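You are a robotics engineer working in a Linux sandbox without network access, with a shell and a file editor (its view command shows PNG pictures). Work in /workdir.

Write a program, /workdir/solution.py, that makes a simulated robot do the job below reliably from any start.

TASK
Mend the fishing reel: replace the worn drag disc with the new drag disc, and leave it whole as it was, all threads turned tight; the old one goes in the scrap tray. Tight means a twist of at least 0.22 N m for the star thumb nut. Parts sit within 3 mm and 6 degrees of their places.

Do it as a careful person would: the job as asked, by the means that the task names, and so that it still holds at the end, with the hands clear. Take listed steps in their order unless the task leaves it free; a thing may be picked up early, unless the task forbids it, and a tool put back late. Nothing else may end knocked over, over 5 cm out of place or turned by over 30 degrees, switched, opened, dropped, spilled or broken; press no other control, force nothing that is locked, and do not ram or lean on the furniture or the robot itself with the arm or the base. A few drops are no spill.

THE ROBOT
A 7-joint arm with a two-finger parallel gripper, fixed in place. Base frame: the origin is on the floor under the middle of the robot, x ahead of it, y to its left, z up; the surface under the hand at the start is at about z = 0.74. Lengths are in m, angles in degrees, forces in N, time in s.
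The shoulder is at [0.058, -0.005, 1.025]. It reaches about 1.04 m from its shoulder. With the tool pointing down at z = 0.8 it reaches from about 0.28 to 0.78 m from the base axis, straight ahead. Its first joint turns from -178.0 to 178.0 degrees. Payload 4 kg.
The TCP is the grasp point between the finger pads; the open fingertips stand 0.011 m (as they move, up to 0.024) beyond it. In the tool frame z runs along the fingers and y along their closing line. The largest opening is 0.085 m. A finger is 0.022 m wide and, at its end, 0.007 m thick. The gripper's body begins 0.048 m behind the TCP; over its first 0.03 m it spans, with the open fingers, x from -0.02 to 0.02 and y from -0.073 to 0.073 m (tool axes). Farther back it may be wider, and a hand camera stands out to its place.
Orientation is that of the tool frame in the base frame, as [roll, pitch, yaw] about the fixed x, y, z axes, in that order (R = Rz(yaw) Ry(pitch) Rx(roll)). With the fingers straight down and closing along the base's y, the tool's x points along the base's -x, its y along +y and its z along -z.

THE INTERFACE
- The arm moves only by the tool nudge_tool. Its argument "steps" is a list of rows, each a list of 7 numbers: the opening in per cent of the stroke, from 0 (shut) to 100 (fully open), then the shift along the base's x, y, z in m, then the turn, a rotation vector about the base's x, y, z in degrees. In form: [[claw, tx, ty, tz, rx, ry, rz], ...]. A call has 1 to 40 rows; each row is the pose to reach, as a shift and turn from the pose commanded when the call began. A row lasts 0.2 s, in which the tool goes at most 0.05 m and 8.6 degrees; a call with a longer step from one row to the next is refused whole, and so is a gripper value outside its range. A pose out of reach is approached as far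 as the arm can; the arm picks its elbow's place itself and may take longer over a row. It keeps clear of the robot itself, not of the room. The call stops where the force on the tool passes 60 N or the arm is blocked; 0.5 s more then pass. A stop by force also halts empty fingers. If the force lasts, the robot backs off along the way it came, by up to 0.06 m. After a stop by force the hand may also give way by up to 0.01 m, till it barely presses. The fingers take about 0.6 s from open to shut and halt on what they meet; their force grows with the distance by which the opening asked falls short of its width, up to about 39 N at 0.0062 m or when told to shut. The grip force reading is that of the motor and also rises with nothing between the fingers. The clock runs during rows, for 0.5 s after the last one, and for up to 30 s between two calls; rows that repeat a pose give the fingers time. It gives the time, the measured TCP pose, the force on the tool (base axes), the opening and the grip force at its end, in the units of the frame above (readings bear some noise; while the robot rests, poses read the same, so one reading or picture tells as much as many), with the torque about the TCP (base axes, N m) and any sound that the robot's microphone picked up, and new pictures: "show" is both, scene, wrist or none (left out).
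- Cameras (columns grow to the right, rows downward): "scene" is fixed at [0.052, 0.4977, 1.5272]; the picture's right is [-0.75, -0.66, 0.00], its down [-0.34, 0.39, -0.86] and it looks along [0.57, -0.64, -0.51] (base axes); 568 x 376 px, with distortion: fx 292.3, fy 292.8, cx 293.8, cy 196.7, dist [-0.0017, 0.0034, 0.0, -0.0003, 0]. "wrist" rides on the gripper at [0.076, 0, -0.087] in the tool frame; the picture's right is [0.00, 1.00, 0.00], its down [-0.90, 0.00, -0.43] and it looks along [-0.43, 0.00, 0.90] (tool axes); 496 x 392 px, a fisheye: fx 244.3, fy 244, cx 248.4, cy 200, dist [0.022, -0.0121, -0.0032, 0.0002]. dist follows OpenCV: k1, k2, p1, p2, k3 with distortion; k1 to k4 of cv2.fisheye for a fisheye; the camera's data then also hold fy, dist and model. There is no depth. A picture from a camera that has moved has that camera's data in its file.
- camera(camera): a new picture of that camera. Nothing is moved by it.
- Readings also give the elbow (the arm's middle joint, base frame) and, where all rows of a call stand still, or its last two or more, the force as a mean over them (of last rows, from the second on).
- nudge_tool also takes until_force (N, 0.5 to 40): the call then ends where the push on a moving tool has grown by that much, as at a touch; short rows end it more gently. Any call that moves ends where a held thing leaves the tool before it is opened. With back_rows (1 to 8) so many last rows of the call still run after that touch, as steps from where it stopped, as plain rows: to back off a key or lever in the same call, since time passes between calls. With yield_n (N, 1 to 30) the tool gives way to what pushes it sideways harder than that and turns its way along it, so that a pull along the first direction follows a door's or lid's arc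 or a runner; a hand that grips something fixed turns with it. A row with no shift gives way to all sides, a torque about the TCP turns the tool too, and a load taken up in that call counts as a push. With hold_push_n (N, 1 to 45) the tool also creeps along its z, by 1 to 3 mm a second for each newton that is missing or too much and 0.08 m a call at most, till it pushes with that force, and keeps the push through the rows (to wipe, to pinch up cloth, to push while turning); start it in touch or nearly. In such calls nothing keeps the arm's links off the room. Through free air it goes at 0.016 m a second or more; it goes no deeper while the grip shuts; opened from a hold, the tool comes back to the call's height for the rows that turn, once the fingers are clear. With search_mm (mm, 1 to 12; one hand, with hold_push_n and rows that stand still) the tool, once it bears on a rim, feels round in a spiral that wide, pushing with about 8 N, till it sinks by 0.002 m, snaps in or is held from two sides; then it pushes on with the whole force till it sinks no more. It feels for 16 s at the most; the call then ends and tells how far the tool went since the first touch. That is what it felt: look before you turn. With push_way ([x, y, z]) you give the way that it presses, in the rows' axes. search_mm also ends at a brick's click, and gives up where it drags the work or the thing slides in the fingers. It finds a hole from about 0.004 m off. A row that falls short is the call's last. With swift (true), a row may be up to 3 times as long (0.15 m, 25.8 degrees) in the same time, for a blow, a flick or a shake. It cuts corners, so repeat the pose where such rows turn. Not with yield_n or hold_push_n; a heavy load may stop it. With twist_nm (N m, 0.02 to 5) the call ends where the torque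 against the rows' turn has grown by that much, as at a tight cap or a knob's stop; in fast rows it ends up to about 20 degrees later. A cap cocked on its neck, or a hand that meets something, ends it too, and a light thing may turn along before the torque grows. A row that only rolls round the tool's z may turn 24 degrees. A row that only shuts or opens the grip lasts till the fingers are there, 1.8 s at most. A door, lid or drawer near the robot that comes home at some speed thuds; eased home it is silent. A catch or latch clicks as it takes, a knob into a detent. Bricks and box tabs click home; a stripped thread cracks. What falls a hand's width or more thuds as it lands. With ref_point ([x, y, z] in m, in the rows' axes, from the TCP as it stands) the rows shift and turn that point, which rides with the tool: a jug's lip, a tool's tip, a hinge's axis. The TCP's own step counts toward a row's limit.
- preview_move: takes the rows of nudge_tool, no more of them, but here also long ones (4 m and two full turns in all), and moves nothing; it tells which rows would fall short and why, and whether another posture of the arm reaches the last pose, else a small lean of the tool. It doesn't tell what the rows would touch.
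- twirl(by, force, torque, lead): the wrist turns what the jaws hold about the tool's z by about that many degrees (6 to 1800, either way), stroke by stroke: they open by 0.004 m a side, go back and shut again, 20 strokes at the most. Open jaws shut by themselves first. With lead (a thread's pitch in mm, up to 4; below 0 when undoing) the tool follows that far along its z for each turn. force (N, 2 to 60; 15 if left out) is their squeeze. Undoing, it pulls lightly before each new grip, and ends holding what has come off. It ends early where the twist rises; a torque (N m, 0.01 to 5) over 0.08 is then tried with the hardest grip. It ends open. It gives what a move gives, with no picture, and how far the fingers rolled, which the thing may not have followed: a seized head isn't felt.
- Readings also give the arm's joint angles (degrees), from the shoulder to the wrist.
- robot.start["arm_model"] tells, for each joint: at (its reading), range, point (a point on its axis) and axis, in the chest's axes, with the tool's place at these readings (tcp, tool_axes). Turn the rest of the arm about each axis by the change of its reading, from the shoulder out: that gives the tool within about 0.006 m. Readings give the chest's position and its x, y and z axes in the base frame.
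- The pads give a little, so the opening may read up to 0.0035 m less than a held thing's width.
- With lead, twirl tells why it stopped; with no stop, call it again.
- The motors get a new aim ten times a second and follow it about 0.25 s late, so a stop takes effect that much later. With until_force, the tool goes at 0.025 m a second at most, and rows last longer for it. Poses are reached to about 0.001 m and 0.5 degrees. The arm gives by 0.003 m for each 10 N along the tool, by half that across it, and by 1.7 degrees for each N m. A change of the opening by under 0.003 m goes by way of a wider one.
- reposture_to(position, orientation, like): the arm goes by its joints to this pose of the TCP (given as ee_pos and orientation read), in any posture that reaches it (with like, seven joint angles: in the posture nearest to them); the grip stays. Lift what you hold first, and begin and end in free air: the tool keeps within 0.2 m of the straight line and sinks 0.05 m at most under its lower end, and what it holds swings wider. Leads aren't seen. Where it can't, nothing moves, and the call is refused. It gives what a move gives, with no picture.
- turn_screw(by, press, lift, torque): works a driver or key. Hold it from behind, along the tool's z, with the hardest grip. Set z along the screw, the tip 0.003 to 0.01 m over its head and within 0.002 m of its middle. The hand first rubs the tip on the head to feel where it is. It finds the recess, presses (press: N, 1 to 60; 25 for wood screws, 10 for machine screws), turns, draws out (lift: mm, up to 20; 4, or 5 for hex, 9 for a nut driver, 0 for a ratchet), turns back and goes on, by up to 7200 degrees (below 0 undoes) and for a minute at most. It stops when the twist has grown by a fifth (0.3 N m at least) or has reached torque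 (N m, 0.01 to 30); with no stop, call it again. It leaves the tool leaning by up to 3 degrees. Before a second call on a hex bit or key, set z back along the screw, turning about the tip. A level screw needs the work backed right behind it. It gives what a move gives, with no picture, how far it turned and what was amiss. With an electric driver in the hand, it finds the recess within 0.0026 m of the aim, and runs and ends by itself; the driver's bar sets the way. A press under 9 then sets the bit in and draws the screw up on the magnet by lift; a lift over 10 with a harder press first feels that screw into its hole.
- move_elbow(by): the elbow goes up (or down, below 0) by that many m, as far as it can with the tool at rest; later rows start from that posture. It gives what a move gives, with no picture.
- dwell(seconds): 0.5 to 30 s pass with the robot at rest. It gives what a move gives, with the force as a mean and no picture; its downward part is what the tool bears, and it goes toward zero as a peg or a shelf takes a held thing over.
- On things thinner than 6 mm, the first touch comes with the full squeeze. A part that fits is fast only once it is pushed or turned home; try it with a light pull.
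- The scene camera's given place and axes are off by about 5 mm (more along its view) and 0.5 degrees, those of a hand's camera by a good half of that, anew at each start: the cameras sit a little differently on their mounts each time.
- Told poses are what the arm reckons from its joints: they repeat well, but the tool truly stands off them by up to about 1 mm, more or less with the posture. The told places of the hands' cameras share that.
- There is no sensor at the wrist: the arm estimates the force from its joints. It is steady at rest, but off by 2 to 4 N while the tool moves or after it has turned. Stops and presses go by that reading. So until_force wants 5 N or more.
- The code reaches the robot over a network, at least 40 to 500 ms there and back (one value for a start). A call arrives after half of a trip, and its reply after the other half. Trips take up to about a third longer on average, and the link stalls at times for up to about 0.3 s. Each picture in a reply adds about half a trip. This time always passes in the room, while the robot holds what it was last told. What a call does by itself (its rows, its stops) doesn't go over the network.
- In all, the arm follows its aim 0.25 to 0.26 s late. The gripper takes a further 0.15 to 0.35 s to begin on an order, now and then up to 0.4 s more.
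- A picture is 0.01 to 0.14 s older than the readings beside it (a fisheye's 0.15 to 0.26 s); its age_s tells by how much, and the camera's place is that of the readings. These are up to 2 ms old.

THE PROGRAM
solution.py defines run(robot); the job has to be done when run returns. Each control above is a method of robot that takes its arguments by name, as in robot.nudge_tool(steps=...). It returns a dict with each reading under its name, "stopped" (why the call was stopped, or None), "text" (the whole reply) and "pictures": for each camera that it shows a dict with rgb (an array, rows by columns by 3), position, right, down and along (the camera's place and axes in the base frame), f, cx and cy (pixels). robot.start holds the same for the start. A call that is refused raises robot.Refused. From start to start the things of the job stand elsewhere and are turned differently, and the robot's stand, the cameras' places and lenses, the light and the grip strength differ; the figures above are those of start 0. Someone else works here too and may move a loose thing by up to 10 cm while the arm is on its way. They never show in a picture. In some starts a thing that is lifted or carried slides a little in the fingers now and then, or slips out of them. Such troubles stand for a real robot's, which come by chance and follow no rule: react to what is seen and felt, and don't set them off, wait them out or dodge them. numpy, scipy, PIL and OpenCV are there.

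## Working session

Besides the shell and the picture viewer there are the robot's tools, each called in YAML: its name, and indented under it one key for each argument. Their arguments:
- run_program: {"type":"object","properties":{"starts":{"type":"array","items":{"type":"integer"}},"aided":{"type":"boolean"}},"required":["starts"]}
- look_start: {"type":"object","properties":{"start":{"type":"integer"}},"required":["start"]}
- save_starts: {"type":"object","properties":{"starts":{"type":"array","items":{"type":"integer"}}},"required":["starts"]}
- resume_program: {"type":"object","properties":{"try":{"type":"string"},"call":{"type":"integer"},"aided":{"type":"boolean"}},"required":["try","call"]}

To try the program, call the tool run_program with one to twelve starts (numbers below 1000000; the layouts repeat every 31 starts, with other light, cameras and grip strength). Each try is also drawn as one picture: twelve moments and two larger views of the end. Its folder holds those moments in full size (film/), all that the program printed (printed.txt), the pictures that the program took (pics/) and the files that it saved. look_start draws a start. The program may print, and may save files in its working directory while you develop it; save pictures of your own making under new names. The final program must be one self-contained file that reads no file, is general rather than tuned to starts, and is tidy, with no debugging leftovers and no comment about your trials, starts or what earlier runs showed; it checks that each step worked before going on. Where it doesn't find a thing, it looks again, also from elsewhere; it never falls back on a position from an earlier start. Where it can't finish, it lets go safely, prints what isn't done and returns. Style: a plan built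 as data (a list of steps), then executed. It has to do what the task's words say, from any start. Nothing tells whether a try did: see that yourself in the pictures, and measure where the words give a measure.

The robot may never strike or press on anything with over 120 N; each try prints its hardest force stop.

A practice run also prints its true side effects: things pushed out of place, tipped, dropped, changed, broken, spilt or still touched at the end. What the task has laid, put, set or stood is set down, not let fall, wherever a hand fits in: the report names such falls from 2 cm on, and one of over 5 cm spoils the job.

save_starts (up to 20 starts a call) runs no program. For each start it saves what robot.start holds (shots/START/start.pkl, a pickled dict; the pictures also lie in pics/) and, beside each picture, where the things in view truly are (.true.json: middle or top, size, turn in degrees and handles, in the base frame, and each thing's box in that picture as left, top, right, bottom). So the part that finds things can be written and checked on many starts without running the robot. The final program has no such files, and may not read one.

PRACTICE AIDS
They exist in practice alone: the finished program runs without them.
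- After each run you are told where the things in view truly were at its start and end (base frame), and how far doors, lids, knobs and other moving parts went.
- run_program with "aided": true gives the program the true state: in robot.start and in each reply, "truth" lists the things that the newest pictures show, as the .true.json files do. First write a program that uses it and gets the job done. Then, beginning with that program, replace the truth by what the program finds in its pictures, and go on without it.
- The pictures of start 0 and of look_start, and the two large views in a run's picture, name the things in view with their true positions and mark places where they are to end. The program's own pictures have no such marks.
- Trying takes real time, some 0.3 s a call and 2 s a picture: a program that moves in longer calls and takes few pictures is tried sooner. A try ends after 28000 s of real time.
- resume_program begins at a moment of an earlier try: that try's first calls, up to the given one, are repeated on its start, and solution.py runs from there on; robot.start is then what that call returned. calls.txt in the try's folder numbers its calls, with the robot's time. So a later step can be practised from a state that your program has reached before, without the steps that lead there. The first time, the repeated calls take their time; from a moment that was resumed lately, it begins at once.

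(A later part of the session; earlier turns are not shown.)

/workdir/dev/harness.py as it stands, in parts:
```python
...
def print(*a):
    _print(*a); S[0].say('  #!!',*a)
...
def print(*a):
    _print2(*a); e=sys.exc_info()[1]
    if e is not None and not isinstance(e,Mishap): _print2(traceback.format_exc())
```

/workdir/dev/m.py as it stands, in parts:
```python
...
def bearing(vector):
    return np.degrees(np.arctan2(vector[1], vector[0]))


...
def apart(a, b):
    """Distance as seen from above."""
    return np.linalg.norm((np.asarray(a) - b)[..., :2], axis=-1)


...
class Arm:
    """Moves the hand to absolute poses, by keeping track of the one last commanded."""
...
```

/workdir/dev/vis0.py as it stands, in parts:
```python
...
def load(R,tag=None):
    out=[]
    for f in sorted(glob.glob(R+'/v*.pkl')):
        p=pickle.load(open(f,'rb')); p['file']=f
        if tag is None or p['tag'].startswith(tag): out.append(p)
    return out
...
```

```bash
cd /workdir; head -12 runs/033_start228/log.txt | cut -c1-330; head -5 runs/033_start228/calls.txt | cut -c1-400; cat > dev/t40.py <<'EOF'
from lib import *
class R: pass
for d in sorted(glob.glob('shots/*'),key=lambda d:int(d[6:])):
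    r=R(); s=r.start=pickle.load(open(d+'/start.pkl','rb')); a=Arm(r)
    print(d[6:],s['ee_pos'],'r',round(apart(a.aim.place,0),2),'b',round(bearing(a.aim.place)),[round(x) for x in s['orientation']],[round(x) for x in s['joint angles']],'yaw',round(a.aim.yaw),round(a.yaw_by_joint),a.twisted,a.shoulder)
print(s['arm_model']['range'])
EOF
python3 dev/t40.py
```

```text
1 PIC find_reel
2 find_reel>look_over [-0.0374, 0.3753, 1.1017] [180.0, 0.0, 179.5] F [0.7, -0.5, 0.3] T 0.04 g 0.0851 j 86 12 -23 84 5 85 70 ['out of reach, approached as far as the arm can: row 1 (row 1: the arm ']
  #!! Trouble in the step 'find the reel': the arm did not arrive (out of reach)
3 PIC find_reel
4 find_reel>look_over [-0.0374, 0.3753, 1.1018] [180.0, 0.0, 179.5] F [-0.1, 0.1, -0.2] T 0.06 g 0.0851 j 86 12 -23 84 5 85 70 ['out of reach, approached as far as the arm can: row 1 (row 1: the arm ']
  #!! Trouble in the step 'find the reel': the arm did not arrive (out of reach)
5 PIC find_reel
6 find_reel>look_over [-0.0374, 0.3753, 1.1018] [180.0, 0.0, 179.5] F [-0.3, -0.2, -0.9] T 0.06 g 0.0851 j 86 12 -23 84 5 85 70 ['out of reach, approached as far as the arm can: row 1 (row 1: the arm ']
  #!! Trouble in the step 'find the reel': the arm did not arrive (out of reach)
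7 PIC find_reel
8 find_reel>look_over [-0.0374, 0.3753, 1.1018] [180.0, 0.0, 179.5] F [-0.3, -0.3, -0.7] T 0.06 g 0.0851 j 86 12 -23 84 5 85 70 ['out of reach, approached as far as the arm can: row 1 (row 1: the arm ']
  #!! Trouble in the step 'find the reel': the arm did not arrive (out of reach)
1 0.2 s camera
2 1.6 s nudge_tool
3 2.0 s camera
4 3.4 s nudge_tool
5 3.8 s camera
0 [0.3711, -0.2711, 1.1373] r 0.46 b -36 [-180, 0, 180] [-25, 14, 22, 75, -5, 92, -134] yaw 0 10 False [ 0.06 -0.    1.02]
1 [0.2952, 0.3359, 1.1269] r 0.45 b 49 [180, 0, 180] [55, 13, 1, 76, 0, 90, 126] yaw 360 354 False [ 0.06 -0.    1.02]
2 [0.1019, 0.3622, 1.106] r 0.38 b 74 [-180, 0, -180] [82, 7, -2, 88, 0, 85, 97] yaw 360 351 False [ 0.07 -0.    1.02]
3 [0.2836, 0.2473, 1.1355] r 0.38 b 41 [-180, 0, 180] [47, 3, -1, 87, 0, 90, 132] yaw 360 353 False [ 0.06 -0.    1.02]
4 [0.4236, 0.1805, 1.09] r 0.46 b 23 [180, 0, -180] [-5, 17, -43, 83, 12, 84, 142] yaw 360 345 False [ 0.06 -0.01  1.02]
5 [0.2935, 0.2356, 1.1153] r 0.38 b 39 [180, 0, -180] [44, 2, -1, 91, 0, 86, 135] yaw 360 354 False [ 0.06 -0.    1.02]
6 [0.5282, 0.1288, 1.0777] r 0.54 b 14 [180, 0, 180] [-14, 33, -55, 69, 26, 91, 144] yaw 360 338 False [ 0.06 -0.01  1.02]
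7 [0.4024, 0.1344, 1.0561] r 0.42 b 18 [-180, 0, -180] [-24, 16, -59, 94, 14, 78, 143] yaw 360 342 False [ 0.06 -0.    1.02]
8 [0.3069, 0.2171, 1.1174] r 0.38 b 35 [-180, 0, 180] [36, 2, -5, 91, 0, 87, 139] yaw 360 354 False [ 0.06 -0.    1.02]
9 [0.4188, 0.1895, 1.1211] r 0.46 b 24 [180, 0, -180] [4, 15, -32, 78, 8, 90, 145] yaw 360 349 False [ 0.06 -0.01  1.02]
10 [0.3623, -0.3521, 1.0576] r 0.51 b -44 [-180, 0, 180] [-36, 22, 20, 78, -8, 81, -124] yaw 0 12 False [ 0.06 -0.    1.02]
11 [0.2009, 0.4133, 1.0589] r 0.46 b 64 [-180, 0, 180] [71, 18, -1, 83, 0, 80, 109] yaw 360 353 False [ 0.07 -0.    1.02]
12 [0.4351, -0.3243, 1.0512] r 0.54 b -37 [-180, 0, 180] [-27, 27, 24, 72, -10, 83, -130] yaw 0 13 False [ 0.06 -0.    1.02]
13 [0.3508, -0.2979, 1.1031] r 0.46 b -40 [-180, 0, 180] [-30, 14, 21, 80, -5, 87, -129] yaw 0 10 False [ 0.06 -0.    1.02]
14 [0.4559, 0.0599, 1.0437] r 0.46 b 7 [180, 0, 180] [-41, 39, -88, 90, 39, 89, 132] yaw 360 319 False [ 0.06 -0.    1.02]
15 [0.4568, -0.0507, 1.0693] r 0.46 b -6 [-180, 0, -180] [-56, 42, -95, 86, 42, 96, 144] yaw 360 318 False [ 0.06 -0.    1.02]
16 [0.257, 0.2744, 1.1267] r 0.38 b 47 [-180, 0, 180] [51, 3, -3, 88, 0, 88, 126] yaw 360 353 False [ 0.06 -0.    1.02]
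17 [0.4048, 0.1426, 1.0948] r 0.43 b 19 [180, 0, 180] [-22, 15, -57, 87, 13, 85, 144] yaw 360 344 False [ 0.06 -0.    1.02]
18 [0.4474, 0.0723, 1.065] r 0.45 b 9 [-180, 0, 180] [-39, 32, -82, 88, 32, 87, 137] yaw 360 326 False [ 0.06 -0.    1.02]
19 [0.4718, 0.2621, 1.093] r 0.54 b 29 [180, 0, -180] [23, 25, -16, 66, 7, 89, 142] yaw 360 352 False [ 0.06 -0.01  1.02]
20 [0.2994, 0.3485, 1.0532] r 0.46 b 49 [-180, 0, 180] [55, 16, 0, 86, 0, 78, 125] yaw 360 354 False [ 0.06 -0.    1.02]
21 [0.2946, 0.3532, 1.0988] r 0.46 b 50 [180, 0, -180] [59, 15, 3, 79, -1, 86, 125] yaw 360 355 False [ 0.06 -0.    1.02]
22 [0.204, 0.412, 1.0868] r 0.46 b 64 [180, 0, -180] [77, 17, 10, 79, -3, 84, 112] yaw 360 356 False [ 0.07 -0.    1.02]
23 [0.0966, 0.3639, 1.1177] r 0.38 b 75 [180, 0, -180] [83, 7, -2, 86, 0, 87, 96] yaw 360 351 False [ 0.07 -0.    1.02]
24 [0.4571, 0.0511, 1.1221] r 0.46 b 6 [-180, 0, 180] [134, -30, 92, 81, 31, 97, 143] yaw 360 329 True [0.06 0.   1.02]
25 [0.4434, 0.1222, 1.0501] r 0.46 b 15 [180, 0, 180] [-27, 26, -67, 89, 24, 81, 138] yaw 360 334 False [ 0.06 -0.    1.02]
26 [0.1903, 0.3245, 1.1461] r 0.38 b 60 [-180, 0, -180] [68, 5, 0, 83, 0, 92, 112] yaw 360 352 False [ 0.06 -0.    1.02]
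27 [0.4182, 0.1904, 1.1071] r 0.46 b 24 [180, 0, -180] [10, 14, -24, 80, 6, 87, 146] yaw 360 351 False [ 0.06 -0.01  1.02]
28 [0.4372, -0.0213, 1.0552] r 0.44 b -3 [-180, 0, -180] [56, 33, 96, 96, -32, 88, -138] yaw 0 40 False [ 0.06 -0.    1.02]
29 [0.3731, 0.0497, 1.1463] r 0.38 b 8 [-180, 0, 180] [-58, 27, -103, 86, 26, 99, 138] yaw 360 326 False [ 0.06 -0.    1.02]
30 [0.2799, 0.2512, 1.125] r 0.38 b 42 [180, 0, -180] [48, 3, -1, 89, 0, 88, 132] yaw 360 354 False [ 0.06 -0.    1.02]
31 [0.46, -0.0017, 1.0748] r 0.46 b 0 [-180, 0, -180] [54, 35, 95, 89, -35, 94, -141] yaw 0 39 False [ 0.06 -0.    1.02]
32 [0.1322, 0.3526, 1.124] r 0.38 b 69 [180, 0, 180] [78, 6, -1, 86, 0, 88, 102] yaw 360 351 False [ 0.07 -0.    1.02]
33 [0.1244, 0.4029, 1.0834] r 0.42 b 73 [180, 0, 180] [78, 13, -3, 84, 1, 82, 98] yaw 360 351 False [ 0.07 -0.    1.02]
34 [0.3105, 0.339, 1.0567] r 0.46 b 48 [-180, 0, -180] [53, 16, -1, 86, 0, 78, 126] yaw 360 354 False [ 0.06 -0.    1.02]
35 [0.2429, -0.287, 1.1388] r 0.38 b -50 [180, 0, -180] [-55, 4, 3, 86, 0, 91, -122] yaw 0 8 False [ 0.06 -0.    1.02]
36 [0.3743, -0.0415, 1.135] r 0.38 b -6 [180, 0, -180] [66, 28, 114, 92, -26, 100, -134] yaw 0 40 False [ 0.06 -0.    1.02]
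37 [0.0463, 0.3734, 1.1058] r 0.38 b 83 [180, 0, -180] [91, 8, -2, 86, 0, 85, 88] yaw 360 351 False [0.07 0.   1.02]
38 [0.4582, -0.0364, 1.0933] r 0.46 b -5 [-180, 0, -180] [49, 33, 94, 86, -33, 96, -138] yaw 0 37 False [ 0.06 -0.    1.02]
39 [0.3163, 0.2808, 1.1092] r 0.42 b 42 [-180, 0, 180] [48, 9, 0, 85, 0, 86, 133] yaw 360 354 False [ 0.06 -0.    1.02]
104 [0.3226, 0.3281, 1.0525] r 0.46 b 45 [180, 0, 180] [51, 16, 0, 87, 0, 77, 129] yaw 360 354 False [ 0.06 -0.    1.02]
107 [0.2821, 0.2479, 1.1386] r 0.38 b 41 [-180, 0, 180] [48, 3, 0, 87, 0, 91, 132] yaw 360 354 False [ 0.06 -0.    1.02]
200 [0.3626, 0.2822, 1.0496] r 0.46 b 38 [-180, 0, -180] [38, 15, -7, 88, 2, 77, 135] yaw 360 353 False [ 0.06 -0.    1.02]
201 [0.4599, 0.0154, 1.1165] r 0.46 b 2 [-180, 0, -180] [-42, 24, -69, 79, 22, 92, 156] yaw 360 338 False [ 0.06 -0.    1.02]
202 [0.4352, -0.0095, 1.1341] r 0.44 b -1 [180, 0, -180] [120, -32, 83, 83, 32, 100, 148] yaw 360 326 True [0.06 0.   1.02]
203 [0.5274, 0.1313, 1.0795] r 0.54 b 14 [180, 0, 180] [-12, 32, -52, 68, 25, 91, 145] yaw 360 339 False [ 0.06 -0.01  1.02]
204 [0.4704, -0.2724, 1.0492] r 0.54 b -30 [-180, 0, -180] [-15, 27, 32, 74, -14, 83, -135] yaw 0 15 False [ 0.06 -0.01  1.02]
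205 [0.464, 0.283, 1.0535] r 0.54 b 31 [180, 0, 180] [28, 26, -12, 72, 5, 82, 141] yaw 360 352 False [ 0.06 -0.    1.02]
206 [0.3034, 0.3445, 1.1005] r 0.46 b 49 [-180, 0, -180] [55, 15, 1, 79, 0, 86, 126] yaw 360 354 False [ 0.06 -0.    1.02]
207 [0.448, 0.1039, 1.0818] r 0.46 b 13 [-180, 0, -180] [-29, 24, -66, 84, 22, 86, 144] yaw 360 337 False [ 0.06 -0.    1.02]
208 [0.2786, 0.2537, 1.1359] r 0.38 b 42 [180, 0, -180] [49, 3, 0, 87, 0, 90, 131] yaw 360 353 False [ 0.06 -0.    1.02]
209 [-0.003, 0.3759, 1.1436] r 0.38 b 90 [180, 0, 180] [101, 9, 2, 79, 0, 92, 81] yaw 360 351 False [0.07 0.   1.02]
210 [0.4283, -0.1674, 1.1278] r 0.46 b -21 [-180, 0, 180] [-2, 13, 30, 78, -6, 91, -149] yaw 0 10 False [ 0.06 -0.01  1.02]
211 [0.4548, 0.0689, 1.1008] r 0.46 b 9 [-180, 0, -180] [-34, 23, -66, 81, 21, 89, 149] yaw 360 338 False [ 0.06 -0.    1.02]
212 [0.4861, 0.243, 1.0541] r 0.54 b 27 [-180, 0, -180] [14, 28, -26, 72, 12, 83, 141] yaw 360 348 False [ 0.06 -0.01  1.02]
213 [0.4291, 0.165, 1.114] r 0.46 b 21 [180, 0, -180] [-7, 17, -44, 79, 12, 89, 145] yaw 360 346 False [ 0.06 -0.01  1.02]
214 [0.4568, 0.0536, 1.0515] r 0.46 b 7 [180, 0, -180] [-42, 39, -89, 89, 39, 90, 133] yaw 360 320 False [ 0.06 -0.    1.02]
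215 [0.3049, 0.3439, 1.0838] r 0.46 b 48 [180, 0, -180] [54, 15, 0, 82, 0, 83, 126] yaw 360 354 False [ 0.06 -0.    1.02]
216 [0.1022, 0.3622, 1.1112] r 0.38 b 74 [-180, 0, -180] [82, 7, -2, 87, 0, 86, 97] yaw 360 351 False [ 0.07 -0.    1.02]
217 [0.4376, -0.0256, 1.073] r 0.44 b -3 [-180, 0, -180] [-131, -37, -81, 90, -37, 96, -132] yaw 0 45 True [0.06 0.   1.02]
218 [0.0698, 0.3696, 1.0794] r 0.38 b 79 [-180, 0, 180] [88, 8, 0, 91, 0, 80, 92] yaw 360 351 False [ 0.07 -0.    1.02]
219 [0.4373, 0.1092, 1.1195] r 0.45 b 14 [-180, 0, 180] [-16, 15, -43, 80, 10, 89, 154] yaw 360 348 False [ 0.06 -0.01  1.02]
220 [0.2157, 0.4061, 1.0772] r 0.46 b 62 [-180, 0, -180] [69, 17, 0, 80, 0, 83, 111] yaw 360 353 False [ 0.07 -0.    1.02]
221 [0.1644, -0.3387, 1.1052] r 0.38 b -64 [180, 0, -180] [-72, 6, 2, 90, 0, 85, -107] yaw 0 9 False [ 0.05 -0.    1.02]
222 [0.3415, 0.1566, 1.1414] r 0.38 b 25 [180, 0, -180] [17, 2, -12, 88, 0, 91, 151] yaw 360 355 False [ 0.06 -0.01  1.02]
223 [0.1391, 0.3493, 1.0864] r 0.38 b 68 [180, 0, -180] [76, 6, -1, 92, 0, 82, 103] yaw 360 351 False [ 0.07 -0.    1.02]
224 [0.1699, 0.3358, 1.1142] r 0.38 b 63 [180, 0, -180] [72, 5, 0, 88, 0, 86, 108] yaw 360 352 False [ 0.07 -0.    1.02]
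225 [0.4195, 0.1564, 1.0963] r 0.45 b 20 [180, 0, -180] [-15, 17, -52, 84, 14, 86, 143] yaw 360 343 False [ 0.06 -0.01  1.02]
226 [0.3397, 0.1615, 1.1299] r 0.38 b 25 [-180, 0, -180] [18, 2, -12, 90, 0, 89, 150] yaw 360 355 False [ 0.06 -0.01  1.02]
227 [0.2124, -0.3104, 1.1128] r 0.38 b -56 [180, 0, -180] [-62, 4, 2, 90, 0, 86, -116] yaw 0 9 False [ 0.06 -0.    1.02]
228 [-0.0378, 0.3744, 1.102] r 0.38 b 96 [-180, 0, -180] [86, 12, -23, 84, 5, 85, 71] yaw 360 346 False [ 0.07 -0.    1.02]
229 [0.3904, -0.265, 1.1413] r 0.47 b -34 [180, 0, -180] [-24, 15, 22, 72, -6, 94, -136] yaw 0 10 False [ 0.06 -0.    1.02]
230 [0.4473, -0.3087, 1.0811] r 0.54 b -35 [-180, 0, -180] [-30, 26, 16, 68, -7, 88, -136] yaw 0 9 False [ 0.06 -0.    1.02]
231 [0.1128, 0.359, 1.1236] r 0.38 b 73 [180, 0, 180] [80, 7, -2, 85, 0, 88, 98] yaw 360 351 False [ 0.07 -0.    1.02]
232 [0.3928, 0.2394, 1.1061] r 0.46 b 31 [-180, 0, -180] [29, 14, -9, 80, 2, 87, 142] yaw 360 354 False [ 0.06 -0.    1.02]
233 [0.318, 0.332, 1.0582] r 0.46 b 46 [180, 0, 180] [52, 16, 0, 86, 0, 78, 128] yaw 360 354 False [ 0.06 -0.    1.02]
234 [0.4384, -0.1399, 1.0888] r 0.46 b -18 [-180, 0, -180] [8, 14, 38, 85, -8, 84, -150] yaw 0 12 False [ 0.06 -0.01  1.02]
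235 [0.4287, -0.165, 1.1193] r 0.46 b -21 [180, 0, -180] [0, 13, 32, 80, -7, 89, -148] yaw 0 10 False [ 0.06 -0.01  1.02]
236 [0.3751, -0.0325, 1.1239] r 0.38 b -5 [-180, 0, -180] [-120, -30, -71, 90, -28, 99, -133] yaw 0 42 True [0.06 0.   1.02]
237 [0.4101, 0.1546, 1.1026] r 0.44 b 21 [180, 0, -180] [-14, 15, -49, 84, 11, 86, 145] yaw 360 346 False [ 0.06 -0.01  1.02]
[[-175.0, 175.0], [-126.0, 126.0], [-175.0, 175.0], [2.0, 145.0], [-175.0, 175.0], [-117.0, 117.0], [-175.0, 175.0]]
```

```bash
cd /workdir; awk '/# grasp star thumb nut/{f=1} f' runs/033_start221/log.txt | grep -v "look_from\|overlap\|contrast\|best\|travel" | head -75 | cut -c1-165
```

```text
  # grasp star thumb nut [495.   -56.75 764.   329.24   0.     0.  ] pitch 0.0 True 0.016
281 PIC tighten_nut>put_on>hold_square>pick_up>aim_at>confirm
  # confirm d=0.4 star thumb nut at [495.37 -56.75 746.  ] tilt 0 err [ 0.37 -0.75  0.  ] true tilt 0 dyaw 0
  # grasp star thumb nut [495.37 -56.75 764.   329.74   0.     0.  ] pitch 0.0 True 0.016
284 PIC tighten_nut>put_on>hold_square>pick_up>aim_at>confirm
  # confirm d=1.2 star thumb nut at [496.25 -57.62 746.  ] tilt 0 err [ 1.25 -1.62  0.  ] true tilt 0 dyaw 0
285 hold_square>pick_up [0.4956, -0.0569, 0.7843] [179.8, 0.0, 149.7] F [-1.8, 1.1, -5.5] T 0.0 g 0.0592 j -42 54 -56 106 57 53 108 
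286 hold_square>pick_up [0.4956, -0.0567, 0.7647] [179.8, 0.0, 149.7] F [1.0, -1.1, 1.9] T 0.03 g 0.0592 j -41 56 -55 106 60 52 106 
287 pick_up>close_on [0.4955, -0.0566, 0.7646] [179.8, 0.0, 149.7] F [0.9, -1.4, 1.3] T 0.03 g 0.0432 j -41 56 -55 106 60 52 106 
  closed star thumb nut pulled [0.03 0.19 0.6 ] 0.0432
288 hold_square>pick_up [0.4952, -0.0568, 0.784] [179.8, 0.1, 149.7] F [0.5, 0.9, -0.9] T -0.03 g 0.0432 j -42 54 -56 106 57 54 108 
289 hold_square>pick_up [0.495, -0.0571, 0.8953] [179.8, 0.0, 149.6] F [1.8, -1.0, 0.0] T 0.01 g 0.0432 j -47 45 -67 100 45 67 116 
291 PIC tighten_nut>put_on>sight_spindle
     dots 6 [ 0.06 -0.07]
  # sighted [ 610.07 -181.53  740.  ] -0.3 [ 0.07 -1.53] mount [ 0.02  0.8  -6.81  0.01  0.41 -0.13 -0.06]
293 tighten_nut>put_on [0.6103, -0.181, 0.8849] [-179.9, 0.0, -0.3] F [-0.5, 0.2, 4.4] T -0.03 g 0.0432 j -31 47 -25 70 19 67 5 
294 put_on>feel [0.6097, -0.1808, 0.8742] [-179.9, 0.0, -0.3] F [2.7, 0.2, -0.8] T -0.03 g 0.0432 j -30 48 -24 71 19 66 5 ['stopped in row 13: the force on the tool 
295 tighten_nut>put_on [0.61, -0.1818, 0.8854] [-179.9, 0.0, -0.2] F [2.4, 0.5, -2.7] T 0.04 g 0.0432 j -31 47 -25 70 19 67 5 
296 tighten_nut>put_on [0.6086, -0.1813, 0.8857] [-179.9, 0.0, -0.3] F [2.7, 1.2, -0.9] T 0.04 g 0.0432 j -31 47 -25 70 19 67 5 
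297 put_on>feel [0.6088, -0.1809, 0.8735] [-179.9, 0.0, -0.3] F [0.1, -0.9, 0.3] T -0.11 g 0.0432 j -30 47 -24 71 19 66 5 ['stopped in row 12: the force on the tool 
298 tighten_nut>put_on [0.6081, -0.1819, 0.8864] [-179.9, 0.0, -0.2] F [-0.9, -2.9, -0.5] T -0.02 g 0.0432 j -31 47 -24 70 19 67 6 
299 tighten_nut>put_on [0.6113, -0.1814, 0.8858] [-179.9, 0.0, -0.2] F [-0.6, -2.8, 2.1] T 0.06 g 0.0432 j -30 47 -24 69 19 68 6 
300 put_on>feel [0.6114, -0.1809, 0.8782] [179.9, 0.1, -0.2] F [-0.6, 3.7, -1.0] T -0.04 g 0.0432 j -30 47 -24 70 19 67 5 ['stopped in row 8: the force on the tool c
301 tighten_nut>put_on [0.612, -0.1812, 0.8848] [179.9, 0.1, -0.2] F [0.5, 1.5, -2.0] T -0.1 g 0.0432 j -30 47 -24 69 19 68 5 
302 tighten_nut>put_on [0.6104, -0.1831, 0.8849] [179.9, 0.1, -0.2] F [1.0, 1.4, -2.1] T -0.15 g 0.0432 j -30 47 -24 69 19 68 6 
303 put_on>feel [0.6103, -0.1822, 0.8783] [179.9, 0.1, -0.2] F [0.1, 3.1, 1.4] T 0.13 g 0.0432 j -30 47 -24 70 19 66 5 ['stopped in row 7: the force on the tool chan
304 tighten_nut>put_on [0.6099, -0.1839, 0.8853] [179.9, 0.1, -0.3] F [-2.3, -0.4, -0.4] T 0.06 g 0.0432 j -30 47 -24 70 19 67 6 
305 tighten_nut>put_on [0.6102, -0.1796, 0.8851] [179.9, 0.1, -0.2] F [-1.2, 0.6, 0.8] T 0.04 g 0.0432 j -30 47 -24 70 19 67 5 
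306 put_on>feel [0.6095, -0.18, 0.868] [179.8, 0.2, -0.3] F [-0.1, 1.5, -1.2] T 0.01 g 0.0432 j -30 48 -23 71 19 65 5 ['stopped in row 18: the force on the tool chan
307 tighten_nut>put_on [0.6107, -0.1799, 0.8856] [-179.9, -0.2, -0.3] F [-1.2, -1.5, -2.2] T -0.05 g 0.0432 j -30 47 -24 70 18 67 6 
308 tighten_nut>put_on [0.607, -0.1815, 0.885] [-179.9, -0.2, -0.3] F [-0.6, 0.4, -2.3] T 0.02 g 0.0432 j -30 46 -24 71 18 66 6 
309 put_on>feel [0.6078, -0.1812, 0.8769] [179.9, 0.1, -0.2] F [4.3, -0.8, 0.6] T 0.0 g 0.0432 j -30 47 -23 71 19 66 6 ['stopped in row 8: the force on the tool chan
310 tighten_nut>put_on [0.606, -0.182, 0.8858] [179.9, 0.2, -0.3] F [1.7, -2.6, -0.1] T -0.03 g 0.0432 j -30 46 -23 70 18 67 6 
311 tighten_nut>put_on [0.6133, -0.1815, 0.8856] [179.9, 0.2, -0.2] F [0.9, 0.3, 1.3] T 0.0 g 0.0432 j -30 47 -23 69 18 68 6 
312 put_on>feel [0.6133, -0.1816, 0.8841] [179.9, 0.2, -0.2] F [0.2, -0.5, 1.9] T 0.03 g 0.0432 j -30 47 -23 69 18 68 6 ['stopped in row 4: the force on the tool cha
313 tighten_nut>put_on [0.6133, -0.1815, 0.885] [179.9, 0.2, -0.2] F [-0.7, -0.1, 0.9] T 0.04 g 0.0432 j -30 47 -23 69 18 68 6 
316 PIC tighten_nut>put_on>park
317 park>set_down [0.4631, -0.2319, 0.7783] [-180.0, 0.0, -0.2] F [-0.4, -1.7, 0.0] T 0.01 g 0.0432 j -43 44 -20 102 22 39 11 
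318 set_down>feel [0.4635, -0.2319, 0.7677] [-180.0, 0.0, -0.2] F [-1.1, 2.7, -1.1] T -0.08 g 0.0432 j -43 45 -19 102 22 37 10 ['stopped in row 13: the force on the 
319 set_down>release [0.4635, -0.2319, 0.7677] [-180.0, 0.0, -0.2] F [-0.7, 2.3, -1.4] T -0.06 g 0.0601 j -43 45 -19 102 22 37 10 
320 set_down>release [0.4627, -0.2318, 0.7884] [-180.0, -0.1, -0.2] F [1.0, 2.3, -2.7] T -0.14 g 0.0601 j -43 42 -20 101 21 40 11 
321 set_down>rise [0.4633, -0.2315, 0.8947] [-180.0, 0.0, -0.2] F [0.4, 2.4, -1.7] T -0.01 g 0.0601 j -46 33 -24 95 16 56 16 
  # found star thumb nut at [ 463.37 -232.88  746.  ] tilt 0 err [-0.63 -0.87  0.  ] true tilt 0 dyaw 0
  #!! Trouble in the step 'put the star thumb nut back and turn it tight': the star thumb nut did not go on the spindle
  # found star thumb nut at [ 463.62 -232.88  746.  ] tilt 0 err [-0.38 -0.88  0.  ] true tilt 0 dyaw -1
  # grasp star thumb nut [ 463.62 -232.88  764.    119.24    0.      0.  ] pitch 0.0 True 0.016
336 PIC tighten_nut>put_on>hold_square>pick_up>aim_at>confirm
  # confirm d=0.4 star thumb nut at [ 464.   -232.75  746.  ] tilt 0 err [-0.   -0.75  0.  ] true tilt 0 dyaw -2
  # grasp star thumb nut [ 464.   -232.75  764.    118.24    0.      0.  ] pitch 0.0 True 0.016
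339 PIC tighten_nut>put_on>hold_square>pick_up>aim_at>confirm
  # confirm d=0.9 star thumb nut at [ 463.37 -232.13  746.  ] tilt 0 err [-0.63 -0.13  0.  ] true tilt 0 dyaw -1
340 hold_square>pick_up [0.4635, -0.2326, 0.7833] [179.9, 0.1, -61.7] F [0.3, 1.5, 0.0] T -0.01 g 0.0601 j -34 41 -6 102 7 38 -38 
341 hold_square>pick_up [0.4638, -0.2332, 0.764] [179.9, 0.1, -61.7] F [-0.5, 0.9, -0.2] T -0.02 g 0.0601 j -34 44 -6 102 7 35 -38 
342 pick_up>close_on [0.4642, -0.2329, 0.7639] [179.9, -0.1, -61.8] F [0.2, 1.1, -1.6] T -0.03 g 0.0436 j -34 43 -6 102 7 35 -38 
  closed star thumb nut pulled [-0.23 -0.11 -0.1 ] 0.0436
343 hold_square>pick_up [0.4639, -0.2331, 0.784] [179.9, -0.2, -61.8] F [0.9, -1.5, -0.3] T -0.01 g 0.0436 j -35 41 -7 102 8 38 -39 
344 hold_square>pick_up [0.4651, -0.2325, 0.8945] [-179.9, -0.5, -61.8] F [-0.1, -1.5, -0.8] T -0.11 g 0.0 j -36 30 -8 96 6 54 -37 ['stopped in row 6: the held thing
  #!! Trouble in the step 'put the star thumb nut back and turn it tight': the star thumb nut slipped out of the fingers
  # found star thumb nut at [ 465.85 -244.25  746.  ] tilt 0 err [-0.15 -1.25  0.  ] true tilt 0 dyaw 0
  # grasp star thumb nut [ 465.85 -244.25  764.    231.2     0.      0.  ] pitch 0.0 True 0.016
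353 PIC tighten_nut>put_on>hold_square>pick_up>aim_at>confirm
  # confirm d=0.4 star thumb nut at [ 465.48 -244.25  746.  ] tilt 0 err [-0.52 -1.25  0.  ] true tilt 0 dyaw 0
  # grasp star thumb nut [ 465.48 -244.25  764.    230.7     0.      0.  ] pitch 0.0 True 0.016
356 PIC tighten_nut>put_on>hold_square>pick_up>aim_at>confirm
  # confirm d=0.5 star thumb nut at [ 465.73 -244.62  746.  ] tilt 0 err [-0.27 -1.63  0.  ] true tilt 0 dyaw 0
357 hold_square>pick_up [0.4655, -0.2438, 0.7841] [180.0, -0.1, 50.8] F [-1.9, -2.6, -1.0] T 0.03 g 0.0592 j -51 46 -31 99 33 44 54 
358 hold_square>pick_up [0.4655, -0.2441, 0.7636] [180.0, -0.1, 50.8] F [1.6, 0.5, 1.4] T 0.0 g 0.0592 j -50 48 -30 100 34 41 53 
359 pick_up>close_on [0.4657, -0.244, 0.7639] [180.0, -0.1, 50.8] F [2.4, 0.7, 0.6] T 0.05 g 0.0432 j -50 48 -30 100 34 41 53 
  closed star thumb nut pulled [-0.34  0.02 -0.1 ] 0.0432
360 hold_square>pick_up [0.4655, -0.2444, 0.784] [180.0, -0.1, 50.8] F [-2.0, 1.9, -1.6] T -0.01 g 0.0432 j -51 46 -31 99 32 44 54 
361 hold_square>pick_up [0.4653, -0.2444, 0.8954] [180.0, -0.1, 50.8] F [-2.4, 2.4, 0.4] T -0.04 g 0.0432 j -54 36 -37 93 24 59 61 
363 PIC tighten_nut>put_on>sight_spindle
     dots 6 [0.   0.28]
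  # sighted [ 610.08 -181.25  740.  ] -0.3 [ 0.08 -1.25] mount [ 0.02  0.8  -6.81  0.01  0.41 -0.13 -0.06]
365 tighten_nut>put_on [0.6104, -0.1811, 0.8849] [-180.0, -0.1, -0.2] F [-0.6, 0.7, -0.4] T -0.07 g 0.0432 j -29 46 -21 70 17 67 7 
```

```bash
cd /workdir && ls && wc -l src/* && cat src/d_arm.py
```

```text
dev
pics
runs
shots
solution.py
src
start0
  116 src/a_geometry.py
   96 src/b_things.py
  256 src/c_vision.py
  234 src/d_arm.py
  801 src/e_mender.py
 1503 total
# ------------------------------------------------------------ arm and hand

# A pose of the hand has its z toward the wrist and its x away from the camera.
OPEN = 0.085
CAMERA_BEHIND = 0.076
WRIST = 0.31 * UP
REACH = (0.29, 0.715)           # of the wrist from the shoulder
LEAN_RANGE = (-40.0, 70.0)      # of a hand at the table: camera down, camera up


def tip_reach(gap):
    """How far the fingertips stand beyond the TCP."""
    return np.interp(gap, (0.02, 0.04, 0.05, 0.06, 0.072, OPEN),
                     (0.0243, 0.0231, 0.0215, 0.0194, 0.016, 0.0114))


@cache
def hand_points(gap):
    """Points all over the fingers, the gripper's body, the camera and the wrist."""
    def span(low, high, step):
        return np.linspace(low, high, int(np.ceil((high - low) / step)) + 1)

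    tip, pad = -tip_reach(gap), gap / 2
    boxes = (((-0.011, 0.011), (pad, pad + 0.007), (tip, tip + 0.002), 0.004),
             ((-0.011, 0.011), (pad, pad + 0.012), (tip + 0.005, tip + 0.016), 0.004),
             ((-0.011, 0.011), (pad, pad + 0.015), (tip + 0.02, tip + 0.036), 0.006),
             ((-0.020, 0.020), (pad, pad + 0.032), (tip + 0.04, 0.048), 0.01),
             ((-0.020, 0.020), (0.0, 0.073), (0.048, 0.078), 0.01),
             ((-0.040, 0.040), (0.0, 0.060), (0.080, 0.140), 0.02),
             ((-0.105, -0.045), (0.0, 0.030), (0.068, 0.130), 0.012),
             ((-0.055, 0.055), (0.0, 0.055), (0.150, 0.360), 0.03))
    half = np.vstack([block(*(span(*ends, step) for ends in box)) for *box, step in boxes])
    return np.vstack([half, half * [1, -1, 1]])


class Arm:
    """Moves the hand to absolute poses, by keeping track of the one last commanded."""

    def __init__(self, robot):
        self.robot = robot
        start = robot.start
        self.gap = min(OPEN, start["finger_gap"])
        self.shoulder = start["chest position"] + np.dot(start["arm_model"]["point"][1],
                                                         start["chest axes"])
        self.reading = self.aim = self.commanded = None
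        self.begin_at(start)

    def begin_at(self, reading):
        self.reading = reading
        self.aim = Pose(reading["ee_pos"], self.yaw_by_joint)
        self.aim = self.commanded = self.pose

    @property
    def yaw_by_joint(self):
        """The yaw that the last joint gives an upright hand in the arm's usual posture."""
        return bearing(self.reading["ee_pos"]) + 180 + self.reading["joint angles"][6]

    @property
    def twisted(self):
        """Whether the hand stands upright, but with the shoulder or the wrist flipped."""
        shoulder = self.reading["joint angles"][0] - bearing(self.aim.place - self.shoulder)
        return self.aim.tilt < 2 and max(abs(shoulder), abs(self.aim.yaw - self.yaw_by_joint)) > 100

    @property
    def pose(self):
        tool = Rotation.from_euler("xyz", self.reading["orientation"], degrees=True).as_matrix()
        return Pose.from_axes(self.reading["ee_pos"], tool * [-1, 1, -1], self.aim.yaw)

    @property
    def lost_its_load(self):
        return "left the tool" in self.reading["text"]

    @staticmethod
    def unwound(pose):
        """The same pose, counted so that the last joint is within half a turn of its middle."""
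        middle = bearing(pose.place) + 180
        return Pose(pose.place, middle + wrap(pose.yaw - middle), pose.lean)

    def reaches(self, pose):
        stretch = np.linalg.norm(pose.spread(WRIST) - self.shoulder)
        roll = abs(wrap(pose.yaw - bearing(pose.place) - 180))
        return REACH[0] < stretch < REACH[1] and roll < 165 - pose.tilt / 2

    @staticmethod
    def strain(pose):
        """The cost of fingers that point outward, in line with the forearm."""
        return 100 * max(0.0, -pose.axes[:, 2] @ along(bearing(pose.place)))

    def drawn_in(self, pose):
        """An upright pose, moved toward the robot if it lies too far out."""
        wrist = pose.spread(WRIST) - self.shoulder
        excess = apart(wrist, 0.0) - np.sqrt((REACH[1] - 0.01) ** 2 - wrist[2] ** 2)
        return pose.shifted(-max(excess, 0.0) * along(bearing(wrist)))

    def move(self, goal, gap=None, step=0.03, swing=8.0, rest=0, **stops):
        """Go straight to a pose. Tells whether it got there without a stop."""
        self.gap = self.gap if gap is None else gap
        begin = self.aim
        way = goal.numbers - begin.numbers
        rows = max(np.linalg.norm(way[:3]) / step, (abs(way[3]) + np.linalg.norm(way[4:])) / swing)
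        rows = max(1, int(np.ceil(rows - 1e-6)))
        path = [Pose.from_numbers(begin.numbers + way * min(row / rows, 1))
                for row in range(1, rows + rest + 1)]
        per_call = min(40, int(175 / max(abs(way[3]) / rows, 1)))
        for first in range(0, len(path), per_call):
            leg = path[first:first + per_call]
            self.reading = self.robot.nudge_tool(steps=[self.row(pose) for pose in leg], **stops)
            if self.reading["stopped"] or "out of reach" in self.reading["text"]:
                self.aim = leg[len(leg) // 2]
                self.aim = self.commanded = self.stopping_pose(begin, way)
                return False
            self.aim = self.commanded = leg[-1]
        return True

    def row(self, pose):
        swing = Rotation.from_matrix(pose.axes @ self.commanded.axes.T).as_rotvec(degrees=True)
        return np.r_[100 * self.gap / OPEN, pose.place - self.commanded.place, swing].tolist()

    def stopping_pose(self, begin, way):
        """After a touch the robot holds a pose on its line; else the one that it is in."""
        if "row's line" not in self.reading["text"] or abs(way[3:]).max() > 0.5:
            return self.pose
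        line = way[:3] / max(np.linalg.norm(way[:3]), 1e-9)
        return begin.shifted(line * (line @ (self.pose.place - begin.place)))

    def trim(self, share):
        """In free air, let the next move make up for a share of the present error."""
        error = self.pose.numbers - self.commanded.numbers
        self.commanded = Pose.from_numbers(self.commanded.numbers + share * error)


# --------------------------------------------------------------- the table

class TableMap:
    """What stands on the table round the reel, as a grid of heights."""
    CELL, HALF = 0.002, 0.56

    def __init__(self, reel):
        self.reel = reel
        self.points = lattice(reel.place, TABLE, self.HALF, self.CELL)
        self.bare = np.zeros(self.points.shape[:2], np.uint8)
        self.ground = self.tall = self.heights = self.free = None
        self.widened = {}

    def cells(self, points):
        return (points[..., :2] - self.points[0, 0, :2]) / self.CELL

    def read(self, grid, points):
        cells = np.clip(np.round(self.cells(points)).astype(int), 0, len(grid) - 1)
        return grid[cells[..., 1], cells[..., 0]]

    def kernel(self, radius):
        return round_kernel(radius / self.CELL)

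    def learn(self, view):
        self.bare |= view.sample(view.match(TABLE_BLUE), self.points) > 0.2

    def update(self, things):
        """Draw the reel and these things; large areas never seen bare count as tall."""
        self.ground = np.full(self.bare.shape, TABLE, np.float32)
        solids = [self.reel.spread(SPINDLE)]
        solids += [self.reel.spread(solid) for group, _ in REEL for solid in group]
        solids += [pose.spread(solid) for thing, pose in things.items() if thing is not TRAY
                   for solid in thing.solids]
        solids.sort(key=lambda solid: solid[:, 2].max())
        if TRAY in things:
            solids = [things[TRAY].spread(TRAY.corners), things[TRAY].spread(TRAY_INSIDE), *solids]
        for solid in solids:
            fill_hull(self.ground, self.cells(solid), solid[:, 2].max())

        covered = (self.ground > TABLE + 0.001).astype(np.uint8)
        bare = cv2.morphologyEx(self.bare, cv2.MORPH_CLOSE, self.kernel(0.006))
        known = cv2.morphologyEx(bare, cv2.MORPH_OPEN, self.kernel(0.01))
        labels = cv2.connectedComponents(known | cv2.dilate(covered, self.kernel(0.03)))[1]
        known = labels == self.read(labels, self.reel.place)
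        _, labels, stats, _ = cv2.connectedComponentsWithStats((~known).astype(np.uint8))
        large = stats[labels, cv2.CC_STAT_AREA] * self.CELL ** 2 > 0.02
        robot_side = (self.points - self.reel.place) @ along(bearing(self.reel.place)) < -0.25
        self.tall = ~known & large & ~robot_side
        self.free = bare & known & (1 - covered)
        self.heights = np.where(self.tall, np.float32(OVERHEAD - 0.06), self.ground)
        self.widened = {}

    def clear(self, points, margin):
        """Whether points are over all things, and over all within a margin beside them."""
        if margin not in self.widened:
            self.widened[margin] = cv2.dilate(self.heights, self.kernel(margin))
        return bool((points[:, 2] > self.read(self.widened[margin], points)).all())

    def parking_spots(self):
        """Costs and places of bare spots; roomy ones near the reel cost least."""
        room = cv2.distanceTransform(self.free, cv2.DIST_L2, 5)[::8, ::8] * self.CELL
        points = self.points[::8, ::8]
        from_base, from_reel = apart(points, 0.0), apart(points, self.reel.place)
        cost = 200 * from_reel + 50 * from_base + 600 * np.maximum(0.075 - room, 0)
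        usable = (room > 0.04) & (abs(from_base - 0.54) < 0.17) & (from_reel < 0.32)
        return list(zip(cost[usable], points[usable]))


@dataclass
class Grasp:
    hand: Pose          # where the hand closes
    width: float        # what the fingers should then read
    opening: float      # their gap before and after
    pitch: float = 0.0  # of the hand against the part's axis
    square: bool = True  # the part is held as it must be to go on the spindle


def possible_grasps(part, pose):
    """Every way to hold a part that lies in this pose, with its cost."""
    for spin in np.arange(0.0, 360.0, 15.0 if part.is_round else 60.0):
        hand = Pose(pose.spread((part.hold - part.height / 2) * UP), pose.yaw + spin, pose.lean)
        for aside, higher in product((0.0, -0.006, 0.006), (0.0, 0.002)):
            cost = 3000 * abs(aside) + 6000 * higher + 0.008 * hand.tilt ** 2
            yield (cost, Pose(hand.spread([aside, 0, higher]), hand.yaw, hand.lean), part.width,
                   0.0, aside == higher == pose.tilt == 0)
        for pitch in (*range(-160, -19, 10), *range(20, 161, 10)):
            axes = hand.axes @ turn(0.0, 0.0, 90.0) @ turn(0.0, float(pitch), 0.0)
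            leaning = Pose.from_axes(pose.spread(part.girth * UP), axes, 0.0)
            if leaning.tilt > LEAN_RANGE[1] + 1:
                continue
            to_set_down = np.clip(pitch, *LEAN_RANGE)
            for aside, depth in product((0.0, -0.004, 0.004, -0.008, 0.008), (0.006, 0.004, 0.002)):
                cost = (35 + 3 * abs(pitch - to_set_down) + 1500 * abs(aside) - 3000 * depth
                        + 0.008 * (leaning.tilt ** 2 + to_set_down ** 2) + 20)
                place = leaning.spread([aside, 0, tip_reach(2 * part.radius) - depth])
                yield cost, Pose(place, leaning.yaw, leaning.lean), 2 * part.radius, pitch, False
    for spin, side, short in product(np.arange(0.0, 360.0, 15.0), (-90.0, 90.0), (-0.002, 0.004)):
        hand = Pose.from_axes(pose.place, pose.axes @ turn(0, 0, spin) @ turn(side, 0, 0), 0.0)
        if hand.tilt < 50:
            hand = hand.shifted((tip_reach(part.height) + short) * hand.axes[:, 2])
            yield 300 + 0.02 * hand.tilt ** 2 + 3000 * short, hand, part.height, 0.0, False
```

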